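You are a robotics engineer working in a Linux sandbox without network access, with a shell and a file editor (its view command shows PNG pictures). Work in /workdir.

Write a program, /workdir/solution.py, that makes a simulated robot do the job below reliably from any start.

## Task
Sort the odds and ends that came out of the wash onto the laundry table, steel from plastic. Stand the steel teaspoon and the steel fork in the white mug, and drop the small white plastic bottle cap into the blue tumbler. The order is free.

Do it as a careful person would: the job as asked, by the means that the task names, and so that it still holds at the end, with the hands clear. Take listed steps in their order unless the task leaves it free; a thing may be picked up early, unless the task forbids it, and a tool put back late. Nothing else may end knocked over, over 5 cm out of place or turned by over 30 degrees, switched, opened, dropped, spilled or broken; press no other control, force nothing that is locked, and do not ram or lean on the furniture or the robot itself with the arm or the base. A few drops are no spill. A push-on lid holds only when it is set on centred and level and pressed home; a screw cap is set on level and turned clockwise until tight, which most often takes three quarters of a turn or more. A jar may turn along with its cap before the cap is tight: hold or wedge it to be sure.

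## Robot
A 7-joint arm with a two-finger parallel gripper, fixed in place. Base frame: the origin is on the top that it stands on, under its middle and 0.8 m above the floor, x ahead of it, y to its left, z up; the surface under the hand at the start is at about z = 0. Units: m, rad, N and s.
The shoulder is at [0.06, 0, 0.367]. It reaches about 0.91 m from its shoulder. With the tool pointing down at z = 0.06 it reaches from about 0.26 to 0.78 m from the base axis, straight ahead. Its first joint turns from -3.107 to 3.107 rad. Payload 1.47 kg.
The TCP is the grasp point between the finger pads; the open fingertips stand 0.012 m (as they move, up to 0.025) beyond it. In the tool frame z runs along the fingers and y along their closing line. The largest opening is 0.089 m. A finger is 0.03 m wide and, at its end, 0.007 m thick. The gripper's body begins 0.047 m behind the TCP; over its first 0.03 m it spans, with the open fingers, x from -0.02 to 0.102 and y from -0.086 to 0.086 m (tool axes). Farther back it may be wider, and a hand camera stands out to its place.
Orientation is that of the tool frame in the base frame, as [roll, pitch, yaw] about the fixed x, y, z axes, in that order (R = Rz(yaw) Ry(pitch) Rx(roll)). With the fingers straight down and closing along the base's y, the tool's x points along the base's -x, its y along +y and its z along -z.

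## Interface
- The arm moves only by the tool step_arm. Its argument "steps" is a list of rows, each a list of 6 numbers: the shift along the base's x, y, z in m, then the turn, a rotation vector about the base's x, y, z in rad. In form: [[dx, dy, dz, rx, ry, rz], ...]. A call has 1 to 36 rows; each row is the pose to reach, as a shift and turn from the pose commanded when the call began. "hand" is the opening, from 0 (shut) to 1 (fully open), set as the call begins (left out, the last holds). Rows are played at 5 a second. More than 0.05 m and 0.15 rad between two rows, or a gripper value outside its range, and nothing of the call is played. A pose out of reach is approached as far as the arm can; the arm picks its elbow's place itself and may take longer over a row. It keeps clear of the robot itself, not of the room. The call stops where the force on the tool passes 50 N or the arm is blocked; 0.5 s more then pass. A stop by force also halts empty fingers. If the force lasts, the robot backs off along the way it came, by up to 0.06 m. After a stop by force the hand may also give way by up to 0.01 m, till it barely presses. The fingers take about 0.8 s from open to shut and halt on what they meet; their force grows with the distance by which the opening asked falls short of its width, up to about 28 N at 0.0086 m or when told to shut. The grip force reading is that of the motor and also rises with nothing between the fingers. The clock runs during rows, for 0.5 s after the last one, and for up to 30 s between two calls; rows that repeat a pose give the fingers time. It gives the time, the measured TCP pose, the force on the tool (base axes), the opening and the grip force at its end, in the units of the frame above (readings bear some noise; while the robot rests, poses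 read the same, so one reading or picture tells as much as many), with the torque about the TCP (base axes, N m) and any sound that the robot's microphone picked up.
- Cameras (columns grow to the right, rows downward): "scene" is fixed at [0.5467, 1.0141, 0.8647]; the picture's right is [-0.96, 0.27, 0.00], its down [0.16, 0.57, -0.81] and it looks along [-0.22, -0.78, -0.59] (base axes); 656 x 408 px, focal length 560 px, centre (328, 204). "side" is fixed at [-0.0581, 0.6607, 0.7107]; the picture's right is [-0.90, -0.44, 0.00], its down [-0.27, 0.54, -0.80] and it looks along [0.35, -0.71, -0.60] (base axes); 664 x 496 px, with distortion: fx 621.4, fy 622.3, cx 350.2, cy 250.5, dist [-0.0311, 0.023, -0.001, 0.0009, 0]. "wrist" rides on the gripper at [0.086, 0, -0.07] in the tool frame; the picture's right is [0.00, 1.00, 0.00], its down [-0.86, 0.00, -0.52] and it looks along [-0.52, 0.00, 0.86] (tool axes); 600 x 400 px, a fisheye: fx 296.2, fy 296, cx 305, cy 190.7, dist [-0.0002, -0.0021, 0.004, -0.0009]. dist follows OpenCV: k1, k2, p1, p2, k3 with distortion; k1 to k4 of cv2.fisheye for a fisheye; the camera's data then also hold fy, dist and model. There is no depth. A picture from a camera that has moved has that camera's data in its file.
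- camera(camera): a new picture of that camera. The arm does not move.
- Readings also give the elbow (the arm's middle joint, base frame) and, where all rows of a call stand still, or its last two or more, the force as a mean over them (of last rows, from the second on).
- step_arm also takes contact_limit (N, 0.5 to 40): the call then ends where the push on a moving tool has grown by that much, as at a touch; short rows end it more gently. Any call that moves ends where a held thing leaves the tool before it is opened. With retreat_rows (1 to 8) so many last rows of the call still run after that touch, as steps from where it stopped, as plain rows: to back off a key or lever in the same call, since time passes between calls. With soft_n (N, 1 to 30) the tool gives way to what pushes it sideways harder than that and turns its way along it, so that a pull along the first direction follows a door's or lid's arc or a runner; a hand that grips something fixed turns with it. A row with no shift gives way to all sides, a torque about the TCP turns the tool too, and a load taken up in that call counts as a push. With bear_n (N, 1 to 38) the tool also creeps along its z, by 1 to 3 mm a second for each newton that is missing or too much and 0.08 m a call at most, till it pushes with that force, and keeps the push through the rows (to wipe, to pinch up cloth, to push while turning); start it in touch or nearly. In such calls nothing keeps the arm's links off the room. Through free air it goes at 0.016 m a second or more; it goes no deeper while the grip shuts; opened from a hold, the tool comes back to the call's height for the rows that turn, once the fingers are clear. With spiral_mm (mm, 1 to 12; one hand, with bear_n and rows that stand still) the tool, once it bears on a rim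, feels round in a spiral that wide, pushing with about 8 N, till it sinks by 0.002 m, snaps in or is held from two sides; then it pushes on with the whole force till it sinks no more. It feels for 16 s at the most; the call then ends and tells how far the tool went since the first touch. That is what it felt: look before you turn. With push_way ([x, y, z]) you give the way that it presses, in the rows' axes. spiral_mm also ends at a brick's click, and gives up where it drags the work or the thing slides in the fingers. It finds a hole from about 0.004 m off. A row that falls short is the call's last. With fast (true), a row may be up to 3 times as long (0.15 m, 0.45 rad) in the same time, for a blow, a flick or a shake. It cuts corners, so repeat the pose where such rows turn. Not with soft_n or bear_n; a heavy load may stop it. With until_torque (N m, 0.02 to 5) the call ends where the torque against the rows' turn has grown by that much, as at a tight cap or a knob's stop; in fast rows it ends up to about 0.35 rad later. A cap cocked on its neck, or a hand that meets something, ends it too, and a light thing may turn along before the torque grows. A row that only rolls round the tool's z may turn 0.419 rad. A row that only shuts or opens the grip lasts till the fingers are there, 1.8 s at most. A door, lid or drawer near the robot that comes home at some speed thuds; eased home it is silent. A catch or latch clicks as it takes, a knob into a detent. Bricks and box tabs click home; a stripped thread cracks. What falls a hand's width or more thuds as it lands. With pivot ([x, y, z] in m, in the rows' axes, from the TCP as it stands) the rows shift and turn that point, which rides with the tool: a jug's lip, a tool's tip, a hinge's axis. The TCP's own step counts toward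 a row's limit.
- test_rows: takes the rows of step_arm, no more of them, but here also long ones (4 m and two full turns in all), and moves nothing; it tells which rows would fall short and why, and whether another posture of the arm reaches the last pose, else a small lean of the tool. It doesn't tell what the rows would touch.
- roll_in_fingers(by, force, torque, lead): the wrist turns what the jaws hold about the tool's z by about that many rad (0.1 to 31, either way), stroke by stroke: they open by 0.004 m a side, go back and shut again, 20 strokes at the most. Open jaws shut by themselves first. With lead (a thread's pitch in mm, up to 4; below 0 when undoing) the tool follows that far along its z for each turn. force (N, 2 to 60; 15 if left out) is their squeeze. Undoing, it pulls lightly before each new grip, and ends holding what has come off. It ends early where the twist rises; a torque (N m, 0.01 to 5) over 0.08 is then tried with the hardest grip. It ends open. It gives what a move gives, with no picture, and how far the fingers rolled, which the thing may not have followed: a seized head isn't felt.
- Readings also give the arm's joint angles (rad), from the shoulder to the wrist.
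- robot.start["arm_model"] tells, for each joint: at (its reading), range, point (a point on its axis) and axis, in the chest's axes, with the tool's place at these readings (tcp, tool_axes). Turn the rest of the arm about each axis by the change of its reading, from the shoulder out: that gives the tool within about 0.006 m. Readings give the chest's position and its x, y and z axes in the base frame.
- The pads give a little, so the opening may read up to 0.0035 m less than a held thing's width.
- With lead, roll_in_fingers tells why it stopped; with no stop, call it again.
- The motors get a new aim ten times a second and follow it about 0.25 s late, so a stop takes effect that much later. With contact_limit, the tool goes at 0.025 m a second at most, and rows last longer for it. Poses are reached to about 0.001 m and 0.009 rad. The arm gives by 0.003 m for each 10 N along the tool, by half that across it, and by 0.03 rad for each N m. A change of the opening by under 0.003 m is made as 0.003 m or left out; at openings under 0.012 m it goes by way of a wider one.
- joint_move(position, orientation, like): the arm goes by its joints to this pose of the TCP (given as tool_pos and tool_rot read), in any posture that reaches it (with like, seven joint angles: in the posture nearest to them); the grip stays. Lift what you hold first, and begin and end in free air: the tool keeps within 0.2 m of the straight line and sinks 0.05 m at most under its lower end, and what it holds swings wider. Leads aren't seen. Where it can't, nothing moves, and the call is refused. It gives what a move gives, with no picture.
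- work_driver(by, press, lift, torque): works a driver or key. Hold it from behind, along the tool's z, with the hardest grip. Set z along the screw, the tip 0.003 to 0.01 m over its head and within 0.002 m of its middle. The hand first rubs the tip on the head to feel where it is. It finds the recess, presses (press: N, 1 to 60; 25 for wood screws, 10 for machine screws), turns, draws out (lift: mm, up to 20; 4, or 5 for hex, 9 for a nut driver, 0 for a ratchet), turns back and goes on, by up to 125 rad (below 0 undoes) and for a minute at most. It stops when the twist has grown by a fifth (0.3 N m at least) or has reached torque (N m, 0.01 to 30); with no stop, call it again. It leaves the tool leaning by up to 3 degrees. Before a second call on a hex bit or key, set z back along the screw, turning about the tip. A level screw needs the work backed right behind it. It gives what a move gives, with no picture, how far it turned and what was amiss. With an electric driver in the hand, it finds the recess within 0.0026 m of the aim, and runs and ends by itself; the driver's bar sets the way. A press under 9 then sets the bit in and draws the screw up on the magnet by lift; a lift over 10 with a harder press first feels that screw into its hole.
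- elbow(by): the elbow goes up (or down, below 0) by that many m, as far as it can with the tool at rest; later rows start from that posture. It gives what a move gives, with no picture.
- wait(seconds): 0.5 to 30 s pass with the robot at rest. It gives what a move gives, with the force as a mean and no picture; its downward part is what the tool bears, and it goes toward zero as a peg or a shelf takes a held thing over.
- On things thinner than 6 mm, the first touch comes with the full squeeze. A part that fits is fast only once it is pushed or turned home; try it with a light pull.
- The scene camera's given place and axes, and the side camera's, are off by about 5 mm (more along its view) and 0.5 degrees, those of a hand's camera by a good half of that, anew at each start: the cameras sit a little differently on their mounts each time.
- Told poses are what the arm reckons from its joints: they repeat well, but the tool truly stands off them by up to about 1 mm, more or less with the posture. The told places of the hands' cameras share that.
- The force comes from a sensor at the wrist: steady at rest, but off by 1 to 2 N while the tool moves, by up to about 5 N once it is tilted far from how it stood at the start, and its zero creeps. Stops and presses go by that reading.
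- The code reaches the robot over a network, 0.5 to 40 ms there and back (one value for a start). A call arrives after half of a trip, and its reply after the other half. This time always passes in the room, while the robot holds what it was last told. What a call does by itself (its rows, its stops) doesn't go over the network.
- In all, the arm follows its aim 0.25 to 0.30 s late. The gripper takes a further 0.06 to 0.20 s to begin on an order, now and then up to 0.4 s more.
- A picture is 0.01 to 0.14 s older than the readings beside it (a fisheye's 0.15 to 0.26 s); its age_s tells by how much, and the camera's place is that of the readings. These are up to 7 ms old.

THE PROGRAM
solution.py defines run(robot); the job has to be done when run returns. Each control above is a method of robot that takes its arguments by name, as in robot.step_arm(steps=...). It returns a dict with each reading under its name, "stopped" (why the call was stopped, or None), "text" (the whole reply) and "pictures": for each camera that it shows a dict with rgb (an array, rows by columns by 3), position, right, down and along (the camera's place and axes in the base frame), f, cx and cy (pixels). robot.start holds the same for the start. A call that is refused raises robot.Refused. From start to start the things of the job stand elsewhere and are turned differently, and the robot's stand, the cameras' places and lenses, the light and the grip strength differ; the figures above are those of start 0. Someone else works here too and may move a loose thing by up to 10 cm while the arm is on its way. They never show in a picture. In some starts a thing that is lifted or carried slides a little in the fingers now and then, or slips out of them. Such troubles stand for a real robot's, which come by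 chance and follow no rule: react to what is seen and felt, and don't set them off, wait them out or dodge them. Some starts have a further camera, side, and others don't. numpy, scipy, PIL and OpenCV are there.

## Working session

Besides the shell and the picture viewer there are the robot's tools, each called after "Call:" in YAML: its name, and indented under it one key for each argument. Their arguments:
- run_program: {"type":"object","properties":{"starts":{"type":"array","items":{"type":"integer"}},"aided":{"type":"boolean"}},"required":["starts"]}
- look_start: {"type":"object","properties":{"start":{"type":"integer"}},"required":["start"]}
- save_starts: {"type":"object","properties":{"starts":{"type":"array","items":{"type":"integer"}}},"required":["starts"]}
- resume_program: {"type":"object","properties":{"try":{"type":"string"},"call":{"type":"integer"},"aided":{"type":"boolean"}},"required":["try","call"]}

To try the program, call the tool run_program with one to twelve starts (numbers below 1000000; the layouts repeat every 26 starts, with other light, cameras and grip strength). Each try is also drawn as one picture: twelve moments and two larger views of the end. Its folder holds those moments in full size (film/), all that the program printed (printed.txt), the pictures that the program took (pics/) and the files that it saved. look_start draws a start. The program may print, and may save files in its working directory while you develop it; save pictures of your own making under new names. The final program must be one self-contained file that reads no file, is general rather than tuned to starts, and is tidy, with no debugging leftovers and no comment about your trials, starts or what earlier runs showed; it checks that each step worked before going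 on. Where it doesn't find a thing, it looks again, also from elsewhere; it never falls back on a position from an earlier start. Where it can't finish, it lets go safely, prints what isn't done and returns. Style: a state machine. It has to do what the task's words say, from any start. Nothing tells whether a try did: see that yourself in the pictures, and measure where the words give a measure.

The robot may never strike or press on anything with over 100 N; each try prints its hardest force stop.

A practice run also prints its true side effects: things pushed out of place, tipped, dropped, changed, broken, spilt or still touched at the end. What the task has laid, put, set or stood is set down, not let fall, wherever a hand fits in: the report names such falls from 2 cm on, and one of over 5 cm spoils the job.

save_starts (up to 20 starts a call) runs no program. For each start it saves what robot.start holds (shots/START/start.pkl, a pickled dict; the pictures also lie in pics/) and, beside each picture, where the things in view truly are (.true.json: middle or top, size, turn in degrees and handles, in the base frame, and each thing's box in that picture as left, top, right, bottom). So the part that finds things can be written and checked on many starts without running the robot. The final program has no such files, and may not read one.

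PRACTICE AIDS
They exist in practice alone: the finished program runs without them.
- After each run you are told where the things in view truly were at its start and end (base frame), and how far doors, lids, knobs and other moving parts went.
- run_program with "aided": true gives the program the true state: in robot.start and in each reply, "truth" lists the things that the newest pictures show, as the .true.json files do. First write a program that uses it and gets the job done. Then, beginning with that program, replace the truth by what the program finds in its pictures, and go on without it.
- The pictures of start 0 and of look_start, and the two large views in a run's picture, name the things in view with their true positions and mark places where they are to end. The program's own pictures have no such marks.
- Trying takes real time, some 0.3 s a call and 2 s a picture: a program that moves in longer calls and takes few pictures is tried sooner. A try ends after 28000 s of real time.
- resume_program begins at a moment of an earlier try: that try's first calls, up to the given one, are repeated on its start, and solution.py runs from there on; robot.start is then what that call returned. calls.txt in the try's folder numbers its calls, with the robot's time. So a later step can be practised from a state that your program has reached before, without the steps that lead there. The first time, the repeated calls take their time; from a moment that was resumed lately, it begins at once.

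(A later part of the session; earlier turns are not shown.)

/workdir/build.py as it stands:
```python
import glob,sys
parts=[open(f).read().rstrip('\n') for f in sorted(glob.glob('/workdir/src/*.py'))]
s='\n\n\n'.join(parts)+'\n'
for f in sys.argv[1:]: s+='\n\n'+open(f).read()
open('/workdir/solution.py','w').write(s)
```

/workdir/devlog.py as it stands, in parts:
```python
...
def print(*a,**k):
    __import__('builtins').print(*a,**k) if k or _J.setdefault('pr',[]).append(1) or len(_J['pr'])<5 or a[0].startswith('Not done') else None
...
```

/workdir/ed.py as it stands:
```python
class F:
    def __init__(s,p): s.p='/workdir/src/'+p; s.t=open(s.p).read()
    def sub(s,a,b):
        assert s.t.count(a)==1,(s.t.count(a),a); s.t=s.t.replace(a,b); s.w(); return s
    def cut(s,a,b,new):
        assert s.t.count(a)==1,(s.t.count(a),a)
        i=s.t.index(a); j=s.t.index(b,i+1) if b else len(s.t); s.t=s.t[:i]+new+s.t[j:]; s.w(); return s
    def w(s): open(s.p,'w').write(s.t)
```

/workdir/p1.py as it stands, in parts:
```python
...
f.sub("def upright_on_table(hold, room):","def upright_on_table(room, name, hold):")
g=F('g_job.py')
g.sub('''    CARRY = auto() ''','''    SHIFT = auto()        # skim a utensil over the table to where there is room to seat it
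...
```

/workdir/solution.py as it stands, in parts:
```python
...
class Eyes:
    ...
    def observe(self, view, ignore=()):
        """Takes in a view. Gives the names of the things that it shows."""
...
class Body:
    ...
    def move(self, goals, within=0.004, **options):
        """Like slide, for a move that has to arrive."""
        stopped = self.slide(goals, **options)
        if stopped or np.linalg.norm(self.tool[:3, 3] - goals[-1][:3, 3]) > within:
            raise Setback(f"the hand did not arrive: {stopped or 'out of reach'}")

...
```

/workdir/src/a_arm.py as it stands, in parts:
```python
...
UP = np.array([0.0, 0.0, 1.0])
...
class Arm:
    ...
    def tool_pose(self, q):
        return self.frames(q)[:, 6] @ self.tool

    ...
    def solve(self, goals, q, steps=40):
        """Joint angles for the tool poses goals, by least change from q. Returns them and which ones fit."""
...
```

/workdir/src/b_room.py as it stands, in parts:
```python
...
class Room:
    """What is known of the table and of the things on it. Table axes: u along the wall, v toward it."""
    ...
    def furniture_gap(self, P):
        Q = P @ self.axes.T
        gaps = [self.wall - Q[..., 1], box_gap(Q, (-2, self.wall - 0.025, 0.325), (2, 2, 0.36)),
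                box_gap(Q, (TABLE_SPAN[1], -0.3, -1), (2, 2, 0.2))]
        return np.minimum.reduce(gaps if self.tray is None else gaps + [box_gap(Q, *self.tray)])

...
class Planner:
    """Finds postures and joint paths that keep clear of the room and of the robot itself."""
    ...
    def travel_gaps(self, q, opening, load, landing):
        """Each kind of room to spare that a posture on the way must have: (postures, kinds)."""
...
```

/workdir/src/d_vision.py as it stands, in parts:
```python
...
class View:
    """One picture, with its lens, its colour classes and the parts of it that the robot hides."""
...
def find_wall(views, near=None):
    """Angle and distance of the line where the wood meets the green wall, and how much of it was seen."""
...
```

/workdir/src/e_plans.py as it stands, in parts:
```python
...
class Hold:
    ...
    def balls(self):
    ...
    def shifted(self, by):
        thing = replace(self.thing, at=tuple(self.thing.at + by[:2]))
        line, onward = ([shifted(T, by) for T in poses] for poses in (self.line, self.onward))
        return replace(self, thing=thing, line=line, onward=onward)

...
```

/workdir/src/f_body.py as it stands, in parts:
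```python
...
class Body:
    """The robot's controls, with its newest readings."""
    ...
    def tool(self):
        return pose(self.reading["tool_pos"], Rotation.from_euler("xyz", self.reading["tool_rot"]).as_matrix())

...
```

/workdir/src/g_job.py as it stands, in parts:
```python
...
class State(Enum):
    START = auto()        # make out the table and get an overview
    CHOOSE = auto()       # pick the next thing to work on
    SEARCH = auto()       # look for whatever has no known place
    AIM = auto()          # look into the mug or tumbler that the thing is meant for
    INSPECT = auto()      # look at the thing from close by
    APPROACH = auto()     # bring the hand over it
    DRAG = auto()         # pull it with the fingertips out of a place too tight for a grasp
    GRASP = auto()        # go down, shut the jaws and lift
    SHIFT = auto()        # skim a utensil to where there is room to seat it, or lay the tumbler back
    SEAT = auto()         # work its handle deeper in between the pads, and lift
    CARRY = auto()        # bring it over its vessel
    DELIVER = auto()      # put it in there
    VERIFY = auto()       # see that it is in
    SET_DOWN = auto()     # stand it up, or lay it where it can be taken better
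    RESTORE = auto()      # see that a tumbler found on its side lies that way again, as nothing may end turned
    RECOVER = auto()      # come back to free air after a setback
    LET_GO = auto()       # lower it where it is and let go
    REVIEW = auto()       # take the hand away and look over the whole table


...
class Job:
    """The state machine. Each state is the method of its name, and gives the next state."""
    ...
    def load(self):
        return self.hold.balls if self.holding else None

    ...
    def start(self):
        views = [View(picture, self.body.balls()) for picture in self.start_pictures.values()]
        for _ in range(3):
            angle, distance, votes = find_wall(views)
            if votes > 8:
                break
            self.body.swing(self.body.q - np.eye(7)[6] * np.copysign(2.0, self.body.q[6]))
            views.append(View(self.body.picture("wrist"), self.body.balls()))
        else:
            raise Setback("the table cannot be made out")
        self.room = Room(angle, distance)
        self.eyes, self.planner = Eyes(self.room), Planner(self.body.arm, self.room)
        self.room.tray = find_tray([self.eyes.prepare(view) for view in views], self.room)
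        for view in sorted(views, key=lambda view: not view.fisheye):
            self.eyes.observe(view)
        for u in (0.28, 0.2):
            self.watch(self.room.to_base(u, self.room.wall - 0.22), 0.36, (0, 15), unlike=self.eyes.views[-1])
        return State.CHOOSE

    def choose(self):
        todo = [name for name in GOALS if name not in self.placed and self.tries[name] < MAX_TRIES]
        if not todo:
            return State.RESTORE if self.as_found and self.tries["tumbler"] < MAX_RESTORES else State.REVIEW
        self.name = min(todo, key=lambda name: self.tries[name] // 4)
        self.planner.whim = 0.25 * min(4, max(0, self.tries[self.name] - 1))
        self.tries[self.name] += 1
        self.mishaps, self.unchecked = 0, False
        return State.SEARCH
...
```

Call:
run_program:
  starts: [3029,3030,3031,3032,3033,3045]
  aided: false

```text
start 3029: the program ran to its end; ended at 270 s after 179 calls; force stops 0; side effects: none; picture: runs/065_start3029/film.png
truly, at the start (base frame, m): teaspoon middle [0.438, -0.021, 0.002], turned 125.0 degrees; fork middle [0.21, 0.066, 0.002], turned -166.0 degrees; bottle cap middle [0.286, -0.101, 0.008], turned -178.0 degrees; plastic tumbler middle [0.345, 0.272, 0.053], turned -70.0 degrees; pillowcase middle [0.56, 0.435, 0.009], its own corners [[0.544, 0.22, 0.009], [0.757, 0.428, 0.015], [0.581, 0.628, 0.009], [0.366, 0.42, 0.011]], 100% lying open; enamel mug middle [0.515, 0.066, 0.043], turned 53.0 degrees
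truly, at the end (base frame, m): teaspoon middle [0.506, 0.064, 0.068], turned 90.0 degrees; mug top [0.506, 0.054, 0.004], turned 54.0 degrees; fork middle [0.532, 0.049, 0.077], turned 170.0 degrees; plastic tumbler middle [0.345, 0.272, 0.053], turned -70.0 degrees; enamel mug middle [0.515, 0.066, 0.043], turned 54.0 degrees; clothes peg middle [0.163, -0.157, 0.009], turned -132.0 degrees; clothes peg middle [0.178, -0.173, 0.009], turned 48.0 degrees; peg jaw middle [0.185, -0.179, 0.009], turned to -0.0 degrees (shut 0.0, open 18.0); peg jaw middle [0.157, -0.151, 0.009], turned to -0.0 degrees (shut 0.0, open 18.0); clothes peg middle [0.2, -0.195, 0.009], turned 48.0 degrees; peg jaw middle [0.207, -0.201, 0.009], turned to -0.0 degrees (shut 0.0, open 18.0); peg jaw middle [0.222, -0.217, 0.009], turned to -0.0 degrees (shut 0.0, open 18.0); clothes peg middle [0.229, -0.223, 0.009], turned -131.0 degrees; clothes peg middle [0.244, -0.239, 0.009], turned 49.0 degrees; peg jaw middle [0.251, -0.245, 0.009], turned to -0.0 degrees (shut 0.0, open 18.0); clothes peg middle [0.266, -0.26, 0.009], turned 42.0 degrees
truly, parts that move: peg jaw turns from 0 (shut) to 18 (open) degrees: -0 at the start, -0 to -0 on the way, -0 at the end; peg jaw turns from 0 (shut) to 18 (open) degrees: -0 at the start, -0 to -0 on the way, -0 at the end; peg jaw turns from 0 (shut) to 18 (open) degrees: -0 at the start, -0 to -0 on the way, -0 at the end; peg jaw turns from 0 (shut) to 18 (open) degrees: -0 at the start, -0 to -0 on the way, -0 at the end; peg jaw turns from 0 (shut) to 18 (open) degrees: -0 at the start, -0 to -0 on the way, -0 at the end; peg jaw turns from 0 (shut) to 18 (open) degrees: -0 at the start, -0 to -0 on the way, -0 at the end; peg jaw turns from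 0 (shut) to 18 (open) degrees: -0 at the start, -0 to -0 on the way, -0 at the end; peg jaw turns from 0 (shut) to 18 (open) degrees: -0 at the start, -0 to -0 on the way, -0 at the end
The cap is in the tumbler.
The fork is in the mug.
The teaspoon is in the mug.

start 3030: the program ran to its end; ended at 259 s after 171 calls; force stops 0; side effects: none; picture: runs/065_start3030/film.png
truly, at the start (base frame, m): teaspoon middle [0.189, -0.179, 0.002], turned -173.0 degrees; mug top [0.389, -0.259, 0.004], turned -94.0 degrees; fork middle [0.215, -0.07, 0.002], turned -157.0 degrees; bottle cap middle [0.172, -0.28, 0.008], turned 18.0 degrees; plastic tumbler middle [0.393, 0.004, 0.053], turned -114.0 degrees; enamel mug middle [0.388, -0.274, 0.043], turned -94.0 degrees
truly, at the end (base frame, m): teaspoon middle [0.394, -0.259, 0.06], turned 179.0 degrees; mug top [0.39, -0.259, 0.004], turned -94.0 degrees; fork middle [0.417, -0.269, 0.079], turned 141.0 degrees; bottle cap middle [0.391, 0.01, 0.012], turned -38.0 degrees; plastic tumbler middle [0.392, 0.004, 0.053], turned -114.0 degrees; enamel mug middle [0.388, -0.274, 0.043], turned -94.0 degrees; peg jaw middle [-0.046, -0.257, 0.009], turned to -0.0 degrees (shut 0.0, open 18.0); clothes peg middle [-0.046, -0.248, 0.009], turned 3.0 degrees; clothes peg middle [-0.046, -0.227, 0.009], turned -177.0 degrees; peg jaw middle [-0.046, -0.218, 0.009], turned to -0.0 degrees (shut 0.0, open 18.0); clothes peg middle [-0.046, -0.279, 0.009], turned 3.0 degrees; peg jaw middle [-0.046, -0.288, 0.009], turned to -0.0 degrees (shut 0.0, open 18.0); peg jaw middle [-0.046, -0.311, 0.009], turned to -0.0 degrees (shut 0.0, open 18.0); clothes peg middle [-0.046, -0.32, 0.009],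 turned -176.0 degrees; clothes peg middle [-0.046, -0.341, 0.009], turned 4.0 degrees; peg jaw middle [-0.046, -0.35, 0.009], turned to -0.0 degrees (shut 0.0, open 18.0)
truly, parts that move: peg jaw turns from 0 (shut) to 18 (open) degrees: -0 at the start, -0 to -0 on the way, -0 at the end; peg jaw turns from 0 (shut) to 18 (open) degrees: -0 at the start, -0 to -0 on the way, -0 at the end; peg jaw turns from 0 (shut) to 18 (open) degrees: -0 at the start, -0 to -0 on the way, -0 at the end; peg jaw turns from 0 (shut) to 18 (open) degrees: -0 at the start, -0 to -0 on the way, -0 at the end; peg jaw turns from 0 (shut) to 18 (open) degrees: -0 at the start, -0 to -0 on the way, -0 at the end; peg jaw turns from 0 (shut) to 18 (open) degrees: -0 at the start, -0 to -0 on the way, -0 at the end; peg jaw turns from 0 (shut) to 18 (open) degrees: -0 at the start, -0 to -0 on the way, -0 at the end; peg jaw turns from 0 (shut) to 18 (open) degrees: -0 at the start, -0 to -0 on the way, -0 at the end
The cap is in the tumbler.
The fork is in the mug.
The teaspoon is in the mug.

start 3031: the program ran to its end; ended at 432 s after 265 calls; force stops 1, the hardest at 58 N; side effects: none; picture: runs/065_start3031/film.png
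truly, at the start (base frame, m): teaspoon middle [0.192, 0.074, 0.002], turned 81.0 degrees; fork middle [0.301, -0.001, 0.002], turned 78.0 degrees; bottle cap middle [0.376, -0.205, 0.008], turned 102.0 degrees; plastic tumbler middle [0.19, 0.268, 0.053], turned 130.0 degrees; laundry window casement middle [0.483, -0.294, 0.692], turned to 0.0 degrees (shut 0.0, open 70.0); clothes peg middle [0.295, -0.289, 0.009], turned -132.0 degrees; peg jaw middle [0.288, -0.283, 0.009], turned to -0.0 degrees (shut 0.0, open 18.0); peg jaw middle [0.272, -0.267, 0.009], turned to -0.0 degrees (shut 0.0, open 18.0); clothes peg middle [0.266, -0.26, 0.009], turned 42.0 degrees; peg jaw middle [0.251, -0.245, 0.009], turned to -0.0 degrees (shut 0.0, open 18.0); clothes peg middle [0.244, -0.239, 0.009], turned 49.0 degrees; clothes peg middle [0.229, -0.223, 0.009], turned -131.0 degrees; peg jaw middle [0.222, -0.217, 0.009], turned to -0.0 degrees (shut 0.0, open 18.0); peg jaw middle [0.207, -0.201, 0.009], turned to -0.0 degrees (shut 0.0, open 18.0); clothes peg middle [0.2, -0.195, 0.009], turned 48.0 degrees; peg jaw middle [0.236, -0.347, 0.009], turned to -0.0 degrees (shut 0.0, open 18.0)
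truly, at the end (base frame, m): teaspoon middle [0.573, 0.104, 0.065], turned 122.0 degrees; fork middle [0.601, 0.1, 0.077], turned -176.0 degrees; plastic tumbler middle [0.19, 0.268, 0.053], turned 130.0 degrees; enamel mug middle [0.568, 0.087, 0.043], turned -116.0 degrees; peg jaw middle [0.157, -0.151, 0.009], turned to -0.0 degrees (shut 0.0, open 18.0); clothes peg middle [0.163, -0.157, 0.009], turned -132.0 degrees; clothes peg middle [0.178, -0.173, 0.009], turned 48.0 degrees; peg jaw middle [0.185, -0.179, 0.009], turned to -0.0 degrees (shut 0.0, open 18.0); clothes peg middle [0.2, -0.195, 0.009], turned 48.0 degrees; peg jaw middle [0.207, -0.201, 0.009], turned to -0.0 degrees (shut 0.0, open 18.0); peg jaw middle [0.222, -0.217, 0.009], turned to -0.0 degrees (shut 0.0, open 18.0); clothes peg middle [0.229, -0.223, 0.009], turned -131.0 degrees
truly, parts that move: laundry window casement turns from 0 (shut) to 70 (open) degrees: 0 at the start, 0 to 0 on the way, 0 at the end; peg jaw turns from 0 (shut) to 18 (open) degrees: -0 at the start, -0 to -0 on the way, -0 at the end; peg jaw turns from 0 (shut) to 18 (open) degrees: -0 at the start, -0 to -0 on the way, -0 at the end; peg jaw turns from 0 (shut) to 18 (open) degrees: -0 at the start, -0 to -0 on the way, -0 at the end; peg jaw turns from 0 (shut) to 18 (open) degrees: -0 at the start, -0 to -0 on the way, -0 at the end; peg jaw turns from 0 (shut) to 18 (open) degrees: -0 at the start, -0 to -0 on the way, -0 at the end; peg jaw turns from 0 (shut) to 18 (open) degrees: -0 at the start, -0 to -0 on the way, -0 at the end; peg jaw turns from 0 (shut) to 18 (open) degrees: -0 at the start, -0 to -0 on the way, -0 at the end
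table, start: the arm did not arrive: the force on the tool passed its limit at 58 N (the readings are from after the stop); the commanded pose is now the measured one
fork, shift: it slipped out of the fingers
fork, shift: it slipped out of the fingers
teaspoon, seat: the hand did not arrive: stopped in row 27: the held thing left the tool; the commanded pose is now the measured one
The cap is in the tumbler.
The fork is in the mug.
The teaspoon is in the mug.

start 3032: the program ran to its end; ended at 374 s after 243 calls; force stops 0; side effects: none; picture: runs/065_start3032/film.png
truly, at the start (base frame, m): teaspoon middle [0.206, -0.096, 0.002], turned 151.0 degrees; mug top [0.402, -0.177, 0.004], turned -16.0 degrees; fork middle [0.171, -0.21, 0.002], turned -9.0 degrees; bottle cap middle [0.208, -0.357, 0.008], turned 93.0 degrees; plastic tumbler middle [0.377, 0.088, 0.053], turned -83.0 degrees; clothes peg middle [0.004, -0.27, 0.009], turned -176.0 degrees; peg jaw middle [0.004, -0.261, 0.009], turned to -0.0 degrees (shut 0.0, open 18.0); peg jaw middle [0.004, -0.238, 0.009], turned to -0.0 degrees (shut 0.0, open 18.0); clothes peg middle [0.004, -0.229, 0.009], turned 3.0 degrees; clothes peg middle [0.004, -0.291, 0.009], turned 4.0 degrees; peg jaw middle [0.004, -0.3, 0.009], turned to -0.0 degrees (shut 0.0, open 18.0); peg jaw middle [0.004, -0.207, 0.009], turned to -0.0 degrees (shut 0.0, open 18.0); clothes peg middle [0.004, -0.322, 0.009], turned -3.0 degrees; clothes peg middle [0.004, -0.198, 0.009], turned 3.0 degrees; enamel mug middle [0.416, -0.181, 0.043], turned -16.0 degrees; peg jaw middle [0.004, -0.331, 0.009], turned to -0.0 degrees (shut 0.0, open 18.0)
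truly, at the end (base frame, m): teaspoon middle [0.41, -0.173, 0.068], turned 30.0 degrees; mug top [0.402, -0.177, 0.004], turned -16.0 degrees; fork middle [0.414, -0.2, 0.077], turned 120.0 degrees; bottle cap middle [0.38, 0.094, 0.012], turned -150.0 degrees; plastic tumbler middle [0.377, 0.086, 0.053], turned -83.0 degrees; enamel mug middle [0.416, -0.181, 0.043], turned -16.0 degrees; peg jaw middle [0.004, -0.168, 0.009], turned to -0.0 degrees (shut 0.0, open 18.0); clothes peg middle [0.004, -0.177, 0.009], turned -177.0 degrees; clothes peg middle [0.004, -0.198, 0.009], turned 3.0 degrees; peg jaw middle [0.004, -0.207, 0.009], turned to -0.0 degrees (shut 0.0, open 18.0)
truly, parts that move: peg jaw turns from 0 (shut) to 18 (open) degrees: -0 at the start, -0 to -0 on the way, -0 at the end; peg jaw turns from 0 (shut) to 18 (open) degrees: -0 at the start, -0 to -0 on the way, -0 at the end; peg jaw turns from 0 (shut) to 18 (open) degrees: -0 at the start, -0 to -0 on the way, -0 at the end; peg jaw turns from 0 (shut) to 18 (open) degrees: -0 at the start, -0 to -0 on the way, -0 at the end; peg jaw turns from 0 (shut) to 18 (open) degrees: -0 at the start, -0 to -0 on the way, -0 at the end; peg jaw turns from 0 (shut) to 18 (open) degrees: -0 at the start, -0 to -0 on the way, -0 at the end; laundry window casement turns from 0 (shut) to 70 (open) degrees: 0 at the start, 0 to 0 on the way, 0 at the end; peg jaw turns from 0 (shut) to 18 (open) degrees: -0 at the start, -0 to -0 on the way, -0 at the end
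fork, grasp: it has been moved
The cap is in the tumbler.
The fork is in the mug.
The teaspoon is in the mug.

start 3033: the program ran to its end; ended at 310 s after 204 calls; force stops 0; side effects: none; picture: runs/065_start3033/film.png
truly, at the start (base frame, m): teaspoon middle [0.115, -0.273, 0.002], turned -142.0 degrees; mug top [-0.013, -0.534, 0.004], turned -81.0 degrees; fork middle [0.001, -0.209, 0.002], turned 43.0 degrees; bottle cap middle [-0.218, -0.376, 0.008], turned 87.0 degrees; plastic tumbler middle [0.223, -0.203, 0.053], turned -148.0 degrees
truly, at the end (base frame, m): teaspoon middle [-0.017, -0.541, 0.058], turned 92.0 degrees; fork middle [-0.008, -0.562, 0.079], turned 104.0 degrees; plastic tumbler middle [0.222, -0.203, 0.053], turned -148.0 degrees; enamel mug middle [-0.011, -0.549, 0.043], turned -81.0 degrees
truly, parts that move: peg jaw turns from 0 (shut) to 18 (open) degrees: -0 at the start, -0 to -0 on the way, -0 at the end; peg jaw turns from 0 (shut) to 18 (open) degrees: -0 at the start, -0 to -0 on the way, -0 at the end; peg jaw turns from 0 (shut) to 18 (open) degrees: -0 at the start, -0 to -0 on the way, -0 at the end; peg jaw turns from 0 (shut) to 18 (open) degrees: -0 at the start, -0 to -0 on the way, -0 at the end; peg jaw turns from 0 (shut) to 18 (open) degrees: -0 at the start, -0 to -0 on the way, -0 at the end; peg jaw turns from 0 (shut) to 18 (open) degrees: -0 at the start, -0 to -0 on the way, -0 at the end; peg jaw turns from 0 (shut) to 18 (open) degrees: -0 at the start, -0 to -0 on the way, -0 at the end
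cap, grasp: the jaws shut to 0.0280 m, not to 0.0340 m
The cap is in the tumbler.
The fork is in the mug.
The teaspoon is in the mug.

start 3045: the program ran to its end; ended at 366 s after 232 calls; force stops 0; side effects: none; picture: runs/065_start3045/film.png
truly, at the start (base frame, m): teaspoon middle [0.225, 0.286, 0.002], turned 49.0 degrees; fork middle [0.328, 0.494, 0.002], turned -107.0 degrees; bottle cap middle [0.18, 0.115, 0.008], turned -172.0 degrees; plastic tumbler middle [0.059, 0.315, 0.032], turned 172.0 degrees; enamel mug middle [0.38, 0.3, 0.043], turned -92.0 degrees
truly, at the end (base frame, m): teaspoon middle [0.384, 0.309, 0.058], turned 121.0 degrees; mug top [0.381, 0.315, 0.004], turned -93.0 degrees; fork middle [0.396, 0.291, 0.08], turned 125.0 degrees; plastic tumbler middle [0.053, 0.317, 0.031], turned 166.0 degrees; enamel mug middle [0.38, 0.3, 0.043], turned -93.0 degrees; clothes peg middle [0.227, -0.046, 0.009], turned -87.0 degrees; peg jaw middle [0.218, -0.046, 0.009], turned to -0.0 degrees (shut 0.0, open 18.0); clothes peg middle [0.341, -0.046, 0.009], turned 94.0 degrees; clothes peg middle [0.372, -0.046, 0.009], turned 87.0 degrees; peg jaw middle [0.381, -0.046, 0.009], turned to -0.0 degrees (shut 0.0, open 18.0)
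truly, parts that move: peg jaw turns from 0 (shut) to 18 (open) degrees: -0 at the start, -0 to -0 on the way, -0 at the end; peg jaw turns from 0 (shut) to 18 (open) degrees: -0 at the start, -0 to -0 on the way, -0 at the end; peg jaw turns from 0 (shut) to 18 (open) degrees: -0 at the start, -0 to -0 on the way, -0 at the end; peg jaw turns from 0 (shut) to 18 (open) degrees: -0 at the start, -0 to -0 on the way, -0 at the end; peg jaw turns from 0 (shut) to 18 (open) degrees: -0 at the start, -0 to -0 on the way, -0 at the end; peg jaw turns from 0 (shut) to 18 (open) degrees: -0 at the start, -0 to -0 on the way, -0 at the end; peg jaw turns from 0 (shut) to 18 (open) degrees: -0 at the start, -0 to -0 on the way, -0 at the end; peg jaw turns from 0 (shut) to 18 (open) degrees: -0 at the start, -0 to -0 on the way, -0 at the end
The cap is in the tumbler.
The fork is in the mug.
The teaspoon is in the mug.
The tumbler was found on its side, and has been laid back.
```

```bash
cd /workdir; python chk.py 3021:0.244,-0.003,0.281,-0.376 3024:0.193,0.264,0.525,0.034 3029:0.345,0.272,0.506,0.054 3031:0.19,0.268,0.574,0.1 3033:0.222,-0.203,-0.013,-0.534 3045:0.055,0.315,0.381,0.315; head -20 runs/065_start3031/calls.txt; ls runs/065_start3031/pics | head -20; ls runs/065_start3031/film
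```

```text
1 7.1 s joint_move
2 9.4 s joint_move
3 10.5 s wait
4 10.5 s camera
5 13.6 s joint_move
6 14.6 s wait
7 14.7 s camera
8 17.2 s joint_move
9 19.5 s joint_move
10 20.5 s wait
11 20.5 s camera
12 23.5 s step_arm
13 26.1 s joint_move
14 27.8 s joint_move
15 29.3 s joint_move
16 30.3 s wait
17 30.3 s camera
18 36.5 s step_arm
19 38.1 s step_arm
20 39.8 s step_arm
000_scene.json
000_scene.png
000_side.json
000_side.png
000_wrist.json
000_wrist.png
005_wrist.json
005_wrist.png
009_wrist.json
009_wrist.png
014_wrist.json
014_wrist.png
021_wrist.json
021_wrist.png
033_scene.json
033_scene.png
035_wrist.json
035_wrist.png
037_side.json
037_side.png
00_0s.png
01_26s.png
02_47s.png
03_68s.png
04_96s.png
05_123s.png
06_153s.png
07_197s.png
08_232s.png
09_293s.png
10_370s.png
11_432s.png
```

View /workdir/pics/chk.png

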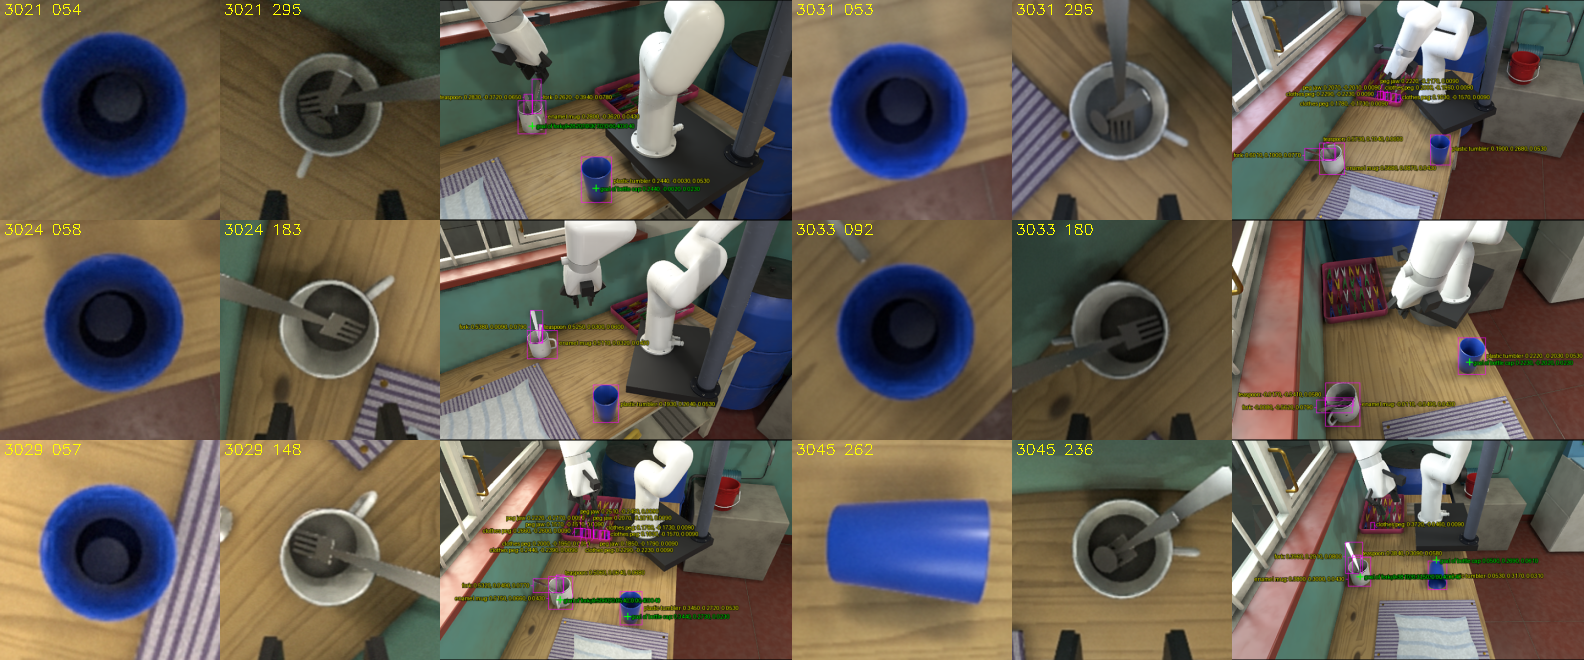

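Call:
save_starts:
  starts: [3031]

```text
shots/3031: start.pkl, pics/000_scene.true.json, pics/000_wrist.true.json, pics/000_side.true.json
```

```bash
cd /workdir && cat > t66.py <<'EOF'
from lib import *
import pickle,sys
st=pickle.load(open(f'shots/{sys.argv[1]}/start.pkl','rb'))
class Stop(Exception): pass
class R:
    start=st
    class Refused(Exception): pass
job=Job(R)
print('q0',job.body.q,job.body.tool[:3,3])
def swing(goal,longest=1.2):
    b=job.body; print('swing to',goal)
    for q in np.linspace(b.q,goal,int(np.abs(goal-b.q).max()/longest)+2)[1:]: print('  piece',q,b.arm.tool_pose(q)[0][:3,3])
    for q in np.linspace(b.q,goal,13):
        T=b.arm.tool_pose(q)[0]; print('    ',T[:3,3],(T[:3,3]@job.room.axes.T),T[:3,2],job.planner.travel_gaps(q[None],b.width,None,None)[0])
    raise Stop
job.body.swing=swing
try: job.start()
except Stop: pass
print('wall',job.room.wall,np.degrees(job.room.angle),job.room.tray,{n:np.round(t.at,3) for n,t in job.room.things.items()})
EOF
python t66.py 3031; python - <<'EOF'
import cv2,numpy as np,json
d='/workdir/runs/065_start3031/pics/'
ims=[cv2.resize(cv2.imread(d+n),(640,420)) for n in ('000_scene.png','000_side.png','000_wrist.png','005_wrist.png')]
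cv2.imwrite('/workdir/pics/m.png',np.vstack([np.hstack(ims[:2]),np.hstack(ims[2:])]))
for n in ('000_wrist','005_wrist'): j=json.load(open(d+n+'.json')); print(j['position'],j['along'])
EOF
```

```text
q0 [-1.04  -0.223  0.496  2.121  0.113  1.22   2.548] [ 0.428 -0.201  0.37 ]
swing to [-0.812 -0.272  0.474  2.276  0.121  1.226  2.227]
  piece [-0.812 -0.272  0.474  2.276  0.121  1.226  2.227] [ 0.413 -0.109  0.325]
     [ 0.428 -0.2    0.371] [0.163 0.443 0.371] [-0.     0.001 -1.   ] [-0.059 -0.072  0.243  0.197]
     [ 0.428 -0.192  0.367] [0.169 0.438 0.367] [-0.009  0.005 -1.   ] [-0.055 -0.069  0.239  0.197]
     [ 0.427 -0.184  0.363] [0.174 0.432 0.363] [-0.017  0.009 -1.   ] [-0.051 -0.066  0.235  0.197]
     [ 0.427 -0.176  0.359] [0.179 0.426 0.359] [-0.026  0.012 -1.   ] [-0.047 -0.062  0.231  0.197]
     [ 0.426 -0.168  0.355] [0.184 0.42  0.355] [-0.035  0.016 -0.999] [-0.043 -0.059  0.227  0.197]
     [ 0.425 -0.161  0.351] [0.189 0.413 0.351] [-0.044  0.019 -0.999] [-0.039 -0.055  0.222  0.197]
     [ 0.424 -0.153  0.348] [0.193 0.407 0.348] [-0.053  0.021 -0.998] [-0.035 -0.05   0.218  0.197]
     [ 0.423 -0.145  0.344] [0.198 0.401 0.344] [-0.062  0.024 -0.998] [-0.03  -0.046  0.214  0.197]
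     [ 0.421 -0.138  0.34 ] [0.202 0.394 0.34 ] [-0.072  0.026 -0.997] [-0.026 -0.042  0.21   0.197]
     [ 0.419 -0.131  0.336] [0.206 0.388 0.336] [-0.081  0.028 -0.996] [-0.021 -0.037  0.206  0.197]
     [ 0.417 -0.123  0.333] [0.21  0.381 0.333] [-0.09   0.029 -0.995] [-0.017 -0.032  0.202  0.197]
     [ 0.415 -0.116  0.329] [0.213 0.375 0.329] [-0.1    0.031 -0.995] [-0.012 -0.027  0.198  0.197]
     [ 0.413 -0.109  0.325] [0.217 0.368 0.325] [-0.109  0.032 -0.994] [-0.007 -0.021  0.194  0.197]
wall 0.4480000000000002 -45.25 [[-0.358  0.172 -1.   ]
 [ 0.088  0.448  0.039]] {'mug': array([0.574, 0.099]), 'cap': array([ 0.377, -0.207]), 'fork': array([ 0.303, -0.004]), 'tumbler': array([0.192, 0.261]), 'teaspoon': array([0.191, 0.067])}
[0.3406, -0.2003, 0.4414] [0.5157, 0.0014, -0.8568]
[0.1911, 0.0662, 0.3331] [0.0765, 0.1442, -0.9866]
```

View /workdir/pics/m.png

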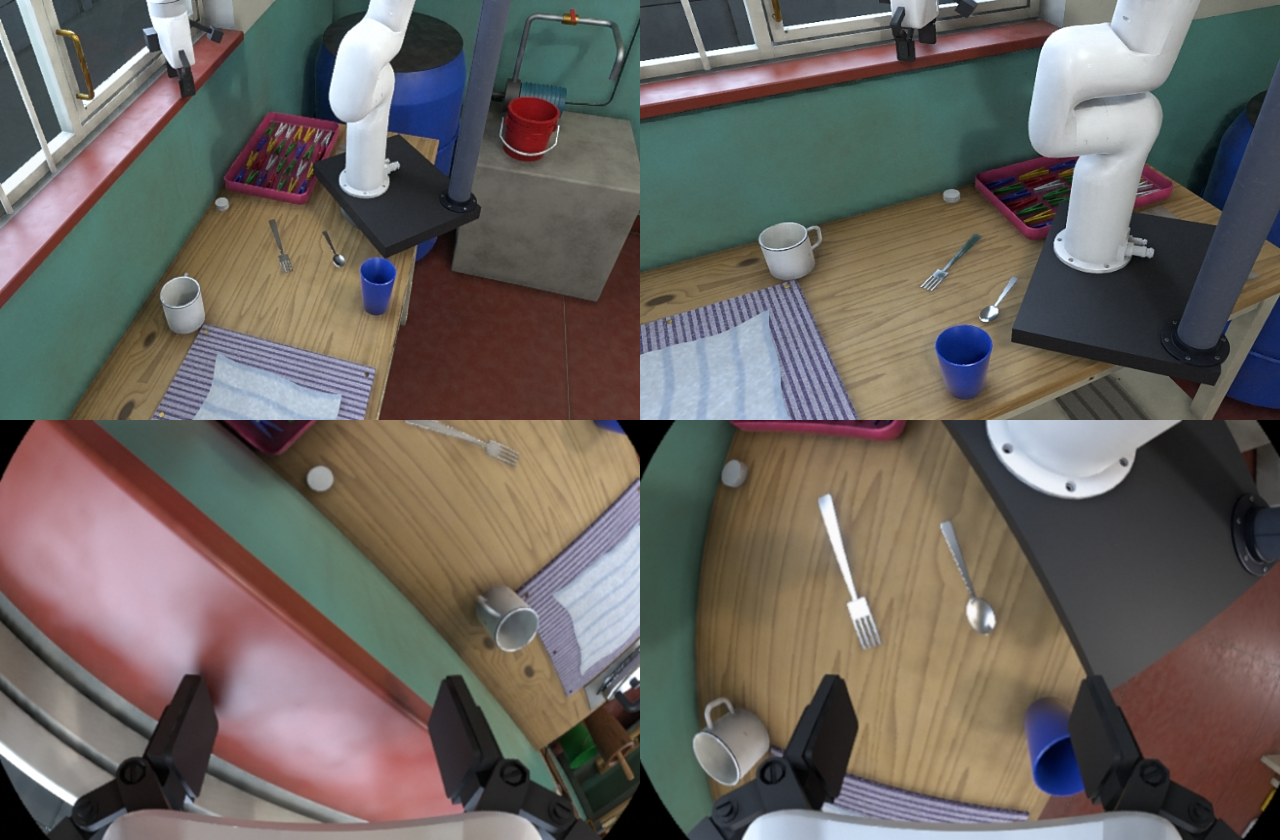

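```bash
cd /workdir && cat > t67.py <<'EOF'
from lib import *
import pickle,glob
for f in sorted(glob.glob('shots/*/start.pkl'),key=lambda f:int(f.split('/')[1])):
    st=pickle.load(open(f,'rb'))
    class R: start=st
    b=Body(R); V=[View(p,b.balls()) for p in st['pictures'].values()]; room=Room(*find_wall(V)[:2]); pl=Planner(b.arm,room)
    B=b.balls(); g=room.furniture_gap(B[:,:3])-B[:,3]; s=int(f.split('/')[1])
    tg=pl.travel_gaps(b.q[None],b.width,None,None)[0]
    if tg.min()<0.03:
        T=shifted(b.tool,(g.min()-0.04)*room.axes[1]+0.01*UP); q,ok=b.arm.solve(T[None],b.q[None],20)
        print(s,s%26,b.tool[:3,3]@room.axes.T,f'{room.wall:.3f} gap {g.min():.3f}',tg[:2],'->',ok,pl.travel_gaps(q,b.width,None,None)[0][:2])
EOF
python t67.py; ls shots | wc -l
```

```text
2 2 [0.122 0.089 0.188] 0.448 gap 0.241 [0.007 0.008] -> [ True] [0.036 0.043]
5 5 [0.016 0.359 0.409] 0.446 gap -0.001 [ 0.024 -0.011] -> [ True] [0.042 0.03 ]
8 8 [0.145 0.421 0.422] 0.448 gap -0.039 [-0.036 -0.049] -> [ True] [0.018 0.03 ]
9 9 [0.221 0.323 0.362] 0.450 gap 0.039 [0.064 0.03 ] -> [ True] [0.063 0.03 ]
13 13 [0.287 0.306 0.412] 0.450 gap 0.057 [0.022 0.068] -> [ True] [0.008 0.051]
23 23 [0.074 0.384 0.419] 0.406 gap -0.066 [-0.042 -0.076] -> [ True] [0.013 0.03 ]
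24 24 [0.364 0.286 0.342] 0.450 gap 0.065 [0.03  0.075] -> [ True] [0.01  0.058]
28 2 [0.123 0.089 0.188] 0.442 gap 0.237 [0.007 0.008] -> [ True] [0.036 0.043]
29 3 [0.28  0.371 0.362] 0.446 gap 0.016 [0.012 0.006] -> [ True] [0.034 0.03 ]
30 4 [0.014 0.32  0.336] 0.446 gap 0.049 [-0.004  0.039] -> [ True] [0.004 0.036]
31 5 [0.071 0.312 0.325] 0.444 gap 0.032 [0.029 0.022] -> [ True] [0.025 0.035]
32 6 [0.143 0.44  0.385] 0.452 gap -0.075 [-0.051 -0.086] -> [ True] [0.029 0.03 ]
37 11 [0.099 0.453 0.392] 0.452 gap -0.067 [-0.063 -0.077] -> [ True] [0.013 0.03 ]
45 19 [0.232 0.415 0.421] 0.438 gap -0.066 [-0.04  -0.076] -> [ True] [0.052 0.03 ]
49 23 [0.034 0.372 0.427] 0.408 gap -0.051 [-0.027 -0.062] -> [ True] [0.027 0.03 ]
55 3 [0.309 0.429 0.423] 0.448 gap -0.040 [-0.043 -0.05 ] -> [ True] [0.03 0.03]
1000 12 [0.195 0.34  0.359] 0.444 gap 0.017 [0.041 0.007] -> [ True] [0.045 0.03 ]
1001 13 [0.305 0.305 0.356] 0.450 gap 0.052 [0.017 0.066] -> [ True] [0.007 0.057]
1002 14 [0.093 0.345 0.346] 0.446 gap 0.014 [0.038 0.004] -> [ True] [0.028 0.03 ]
1004 16 [0.254 0.298 0.352] 0.400 gap 0.014 [0.038 0.004] -> [ True] [0.041 0.03 ]
1005 17 [0.285 0.369 0.416] 0.448 gap -0.010 [ 0.015 -0.02 ] -> [ True] [0.054 0.03 ]
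1006 18 [0.239 0.397 0.387] 0.450 gap -0.013 [-0.009 -0.023] -> [ True] [0.044 0.03 ]
1010 22 [0.352 0.346 0.337] 0.446 gap 0.004 [-0.031  0.017] -> [ True] [-0.     0.054]
3031 15 [0.163 0.443 0.37 ] 0.448 gap -0.062 [-0.059 -0.072] -> [ True] [0.015 0.03 ]
66
```

```bash
cd /workdir && cat > e.py <<'EOF'
from ed import F
f=F('g_job.py')
f.sub('''    START = auto()        # make out the table and get an overview
''','''    START = auto()        # make out the table
    WITHDRAW = auto()     # draw the hand off the window sill, without sinking, if it stands over that
    SURVEY = auto()       # get an overview
''')
f.sub('''            self.eyes.observe(view)
        for u in (0.28, 0.2):
''','''            self.eyes.observe(view)
        return State.WITHDRAW

    def withdraw(self):
        balls = self.body.balls()
        spare = (self.room.furniture_gap(balls[:, :3]) - balls[:, 3]).min()
        if spare < 0.01:
            self.body.move([shifted(self.body.tool, (spare - 0.04) * self.room.axes[1] + 0.01 * UP)], contact_limit=8)
        return State.SURVEY

    def survey(self):
        for u in (0.28, 0.2):
''')
EOF
python e.py; cat > probe11.py <<'EOF'
def run(robot):
    job=Job(robot); print('start',job.body.tool[:3,3]); job.start(); job.withdraw(); print('withdrawn',job.body.tool[:3,3],job.body.reading['contact_force']); job.survey(); print(sorted(job.room.things))
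EOF
python build.py probe11.py
python - <<'EOF'
import cv2,numpy as np,glob
d='/workdir/runs/065_start3045/'
f=cv2.imread(d+'film.png'); print(f.shape); print(sorted(glob.glob(d+'pics/*.png'))[-6:])
ims=[cv2.resize(cv2.imread(n),(640,426)) for n in sorted(glob.glob(d+'pics/*wrist.png'))[-2:]]
cv2.imwrite('/workdir/pics/m.png',np.vstack([cv2.resize(f[600:],(1280,400)),np.hstack(ims)]))
EOF
```

```text
(1000, 1280, 3)
['/workdir/runs/065_start3045/pics/236_wrist.png', '/workdir/runs/065_start3045/pics/240_wrist.png', '/workdir/runs/065_start3045/pics/248_wrist.png', '/workdir/runs/065_start3045/pics/262_wrist.png', '/workdir/runs/065_start3045/pics/265_wrist.png', '/workdir/runs/065_start3045/pics/267_wrist.png']
```

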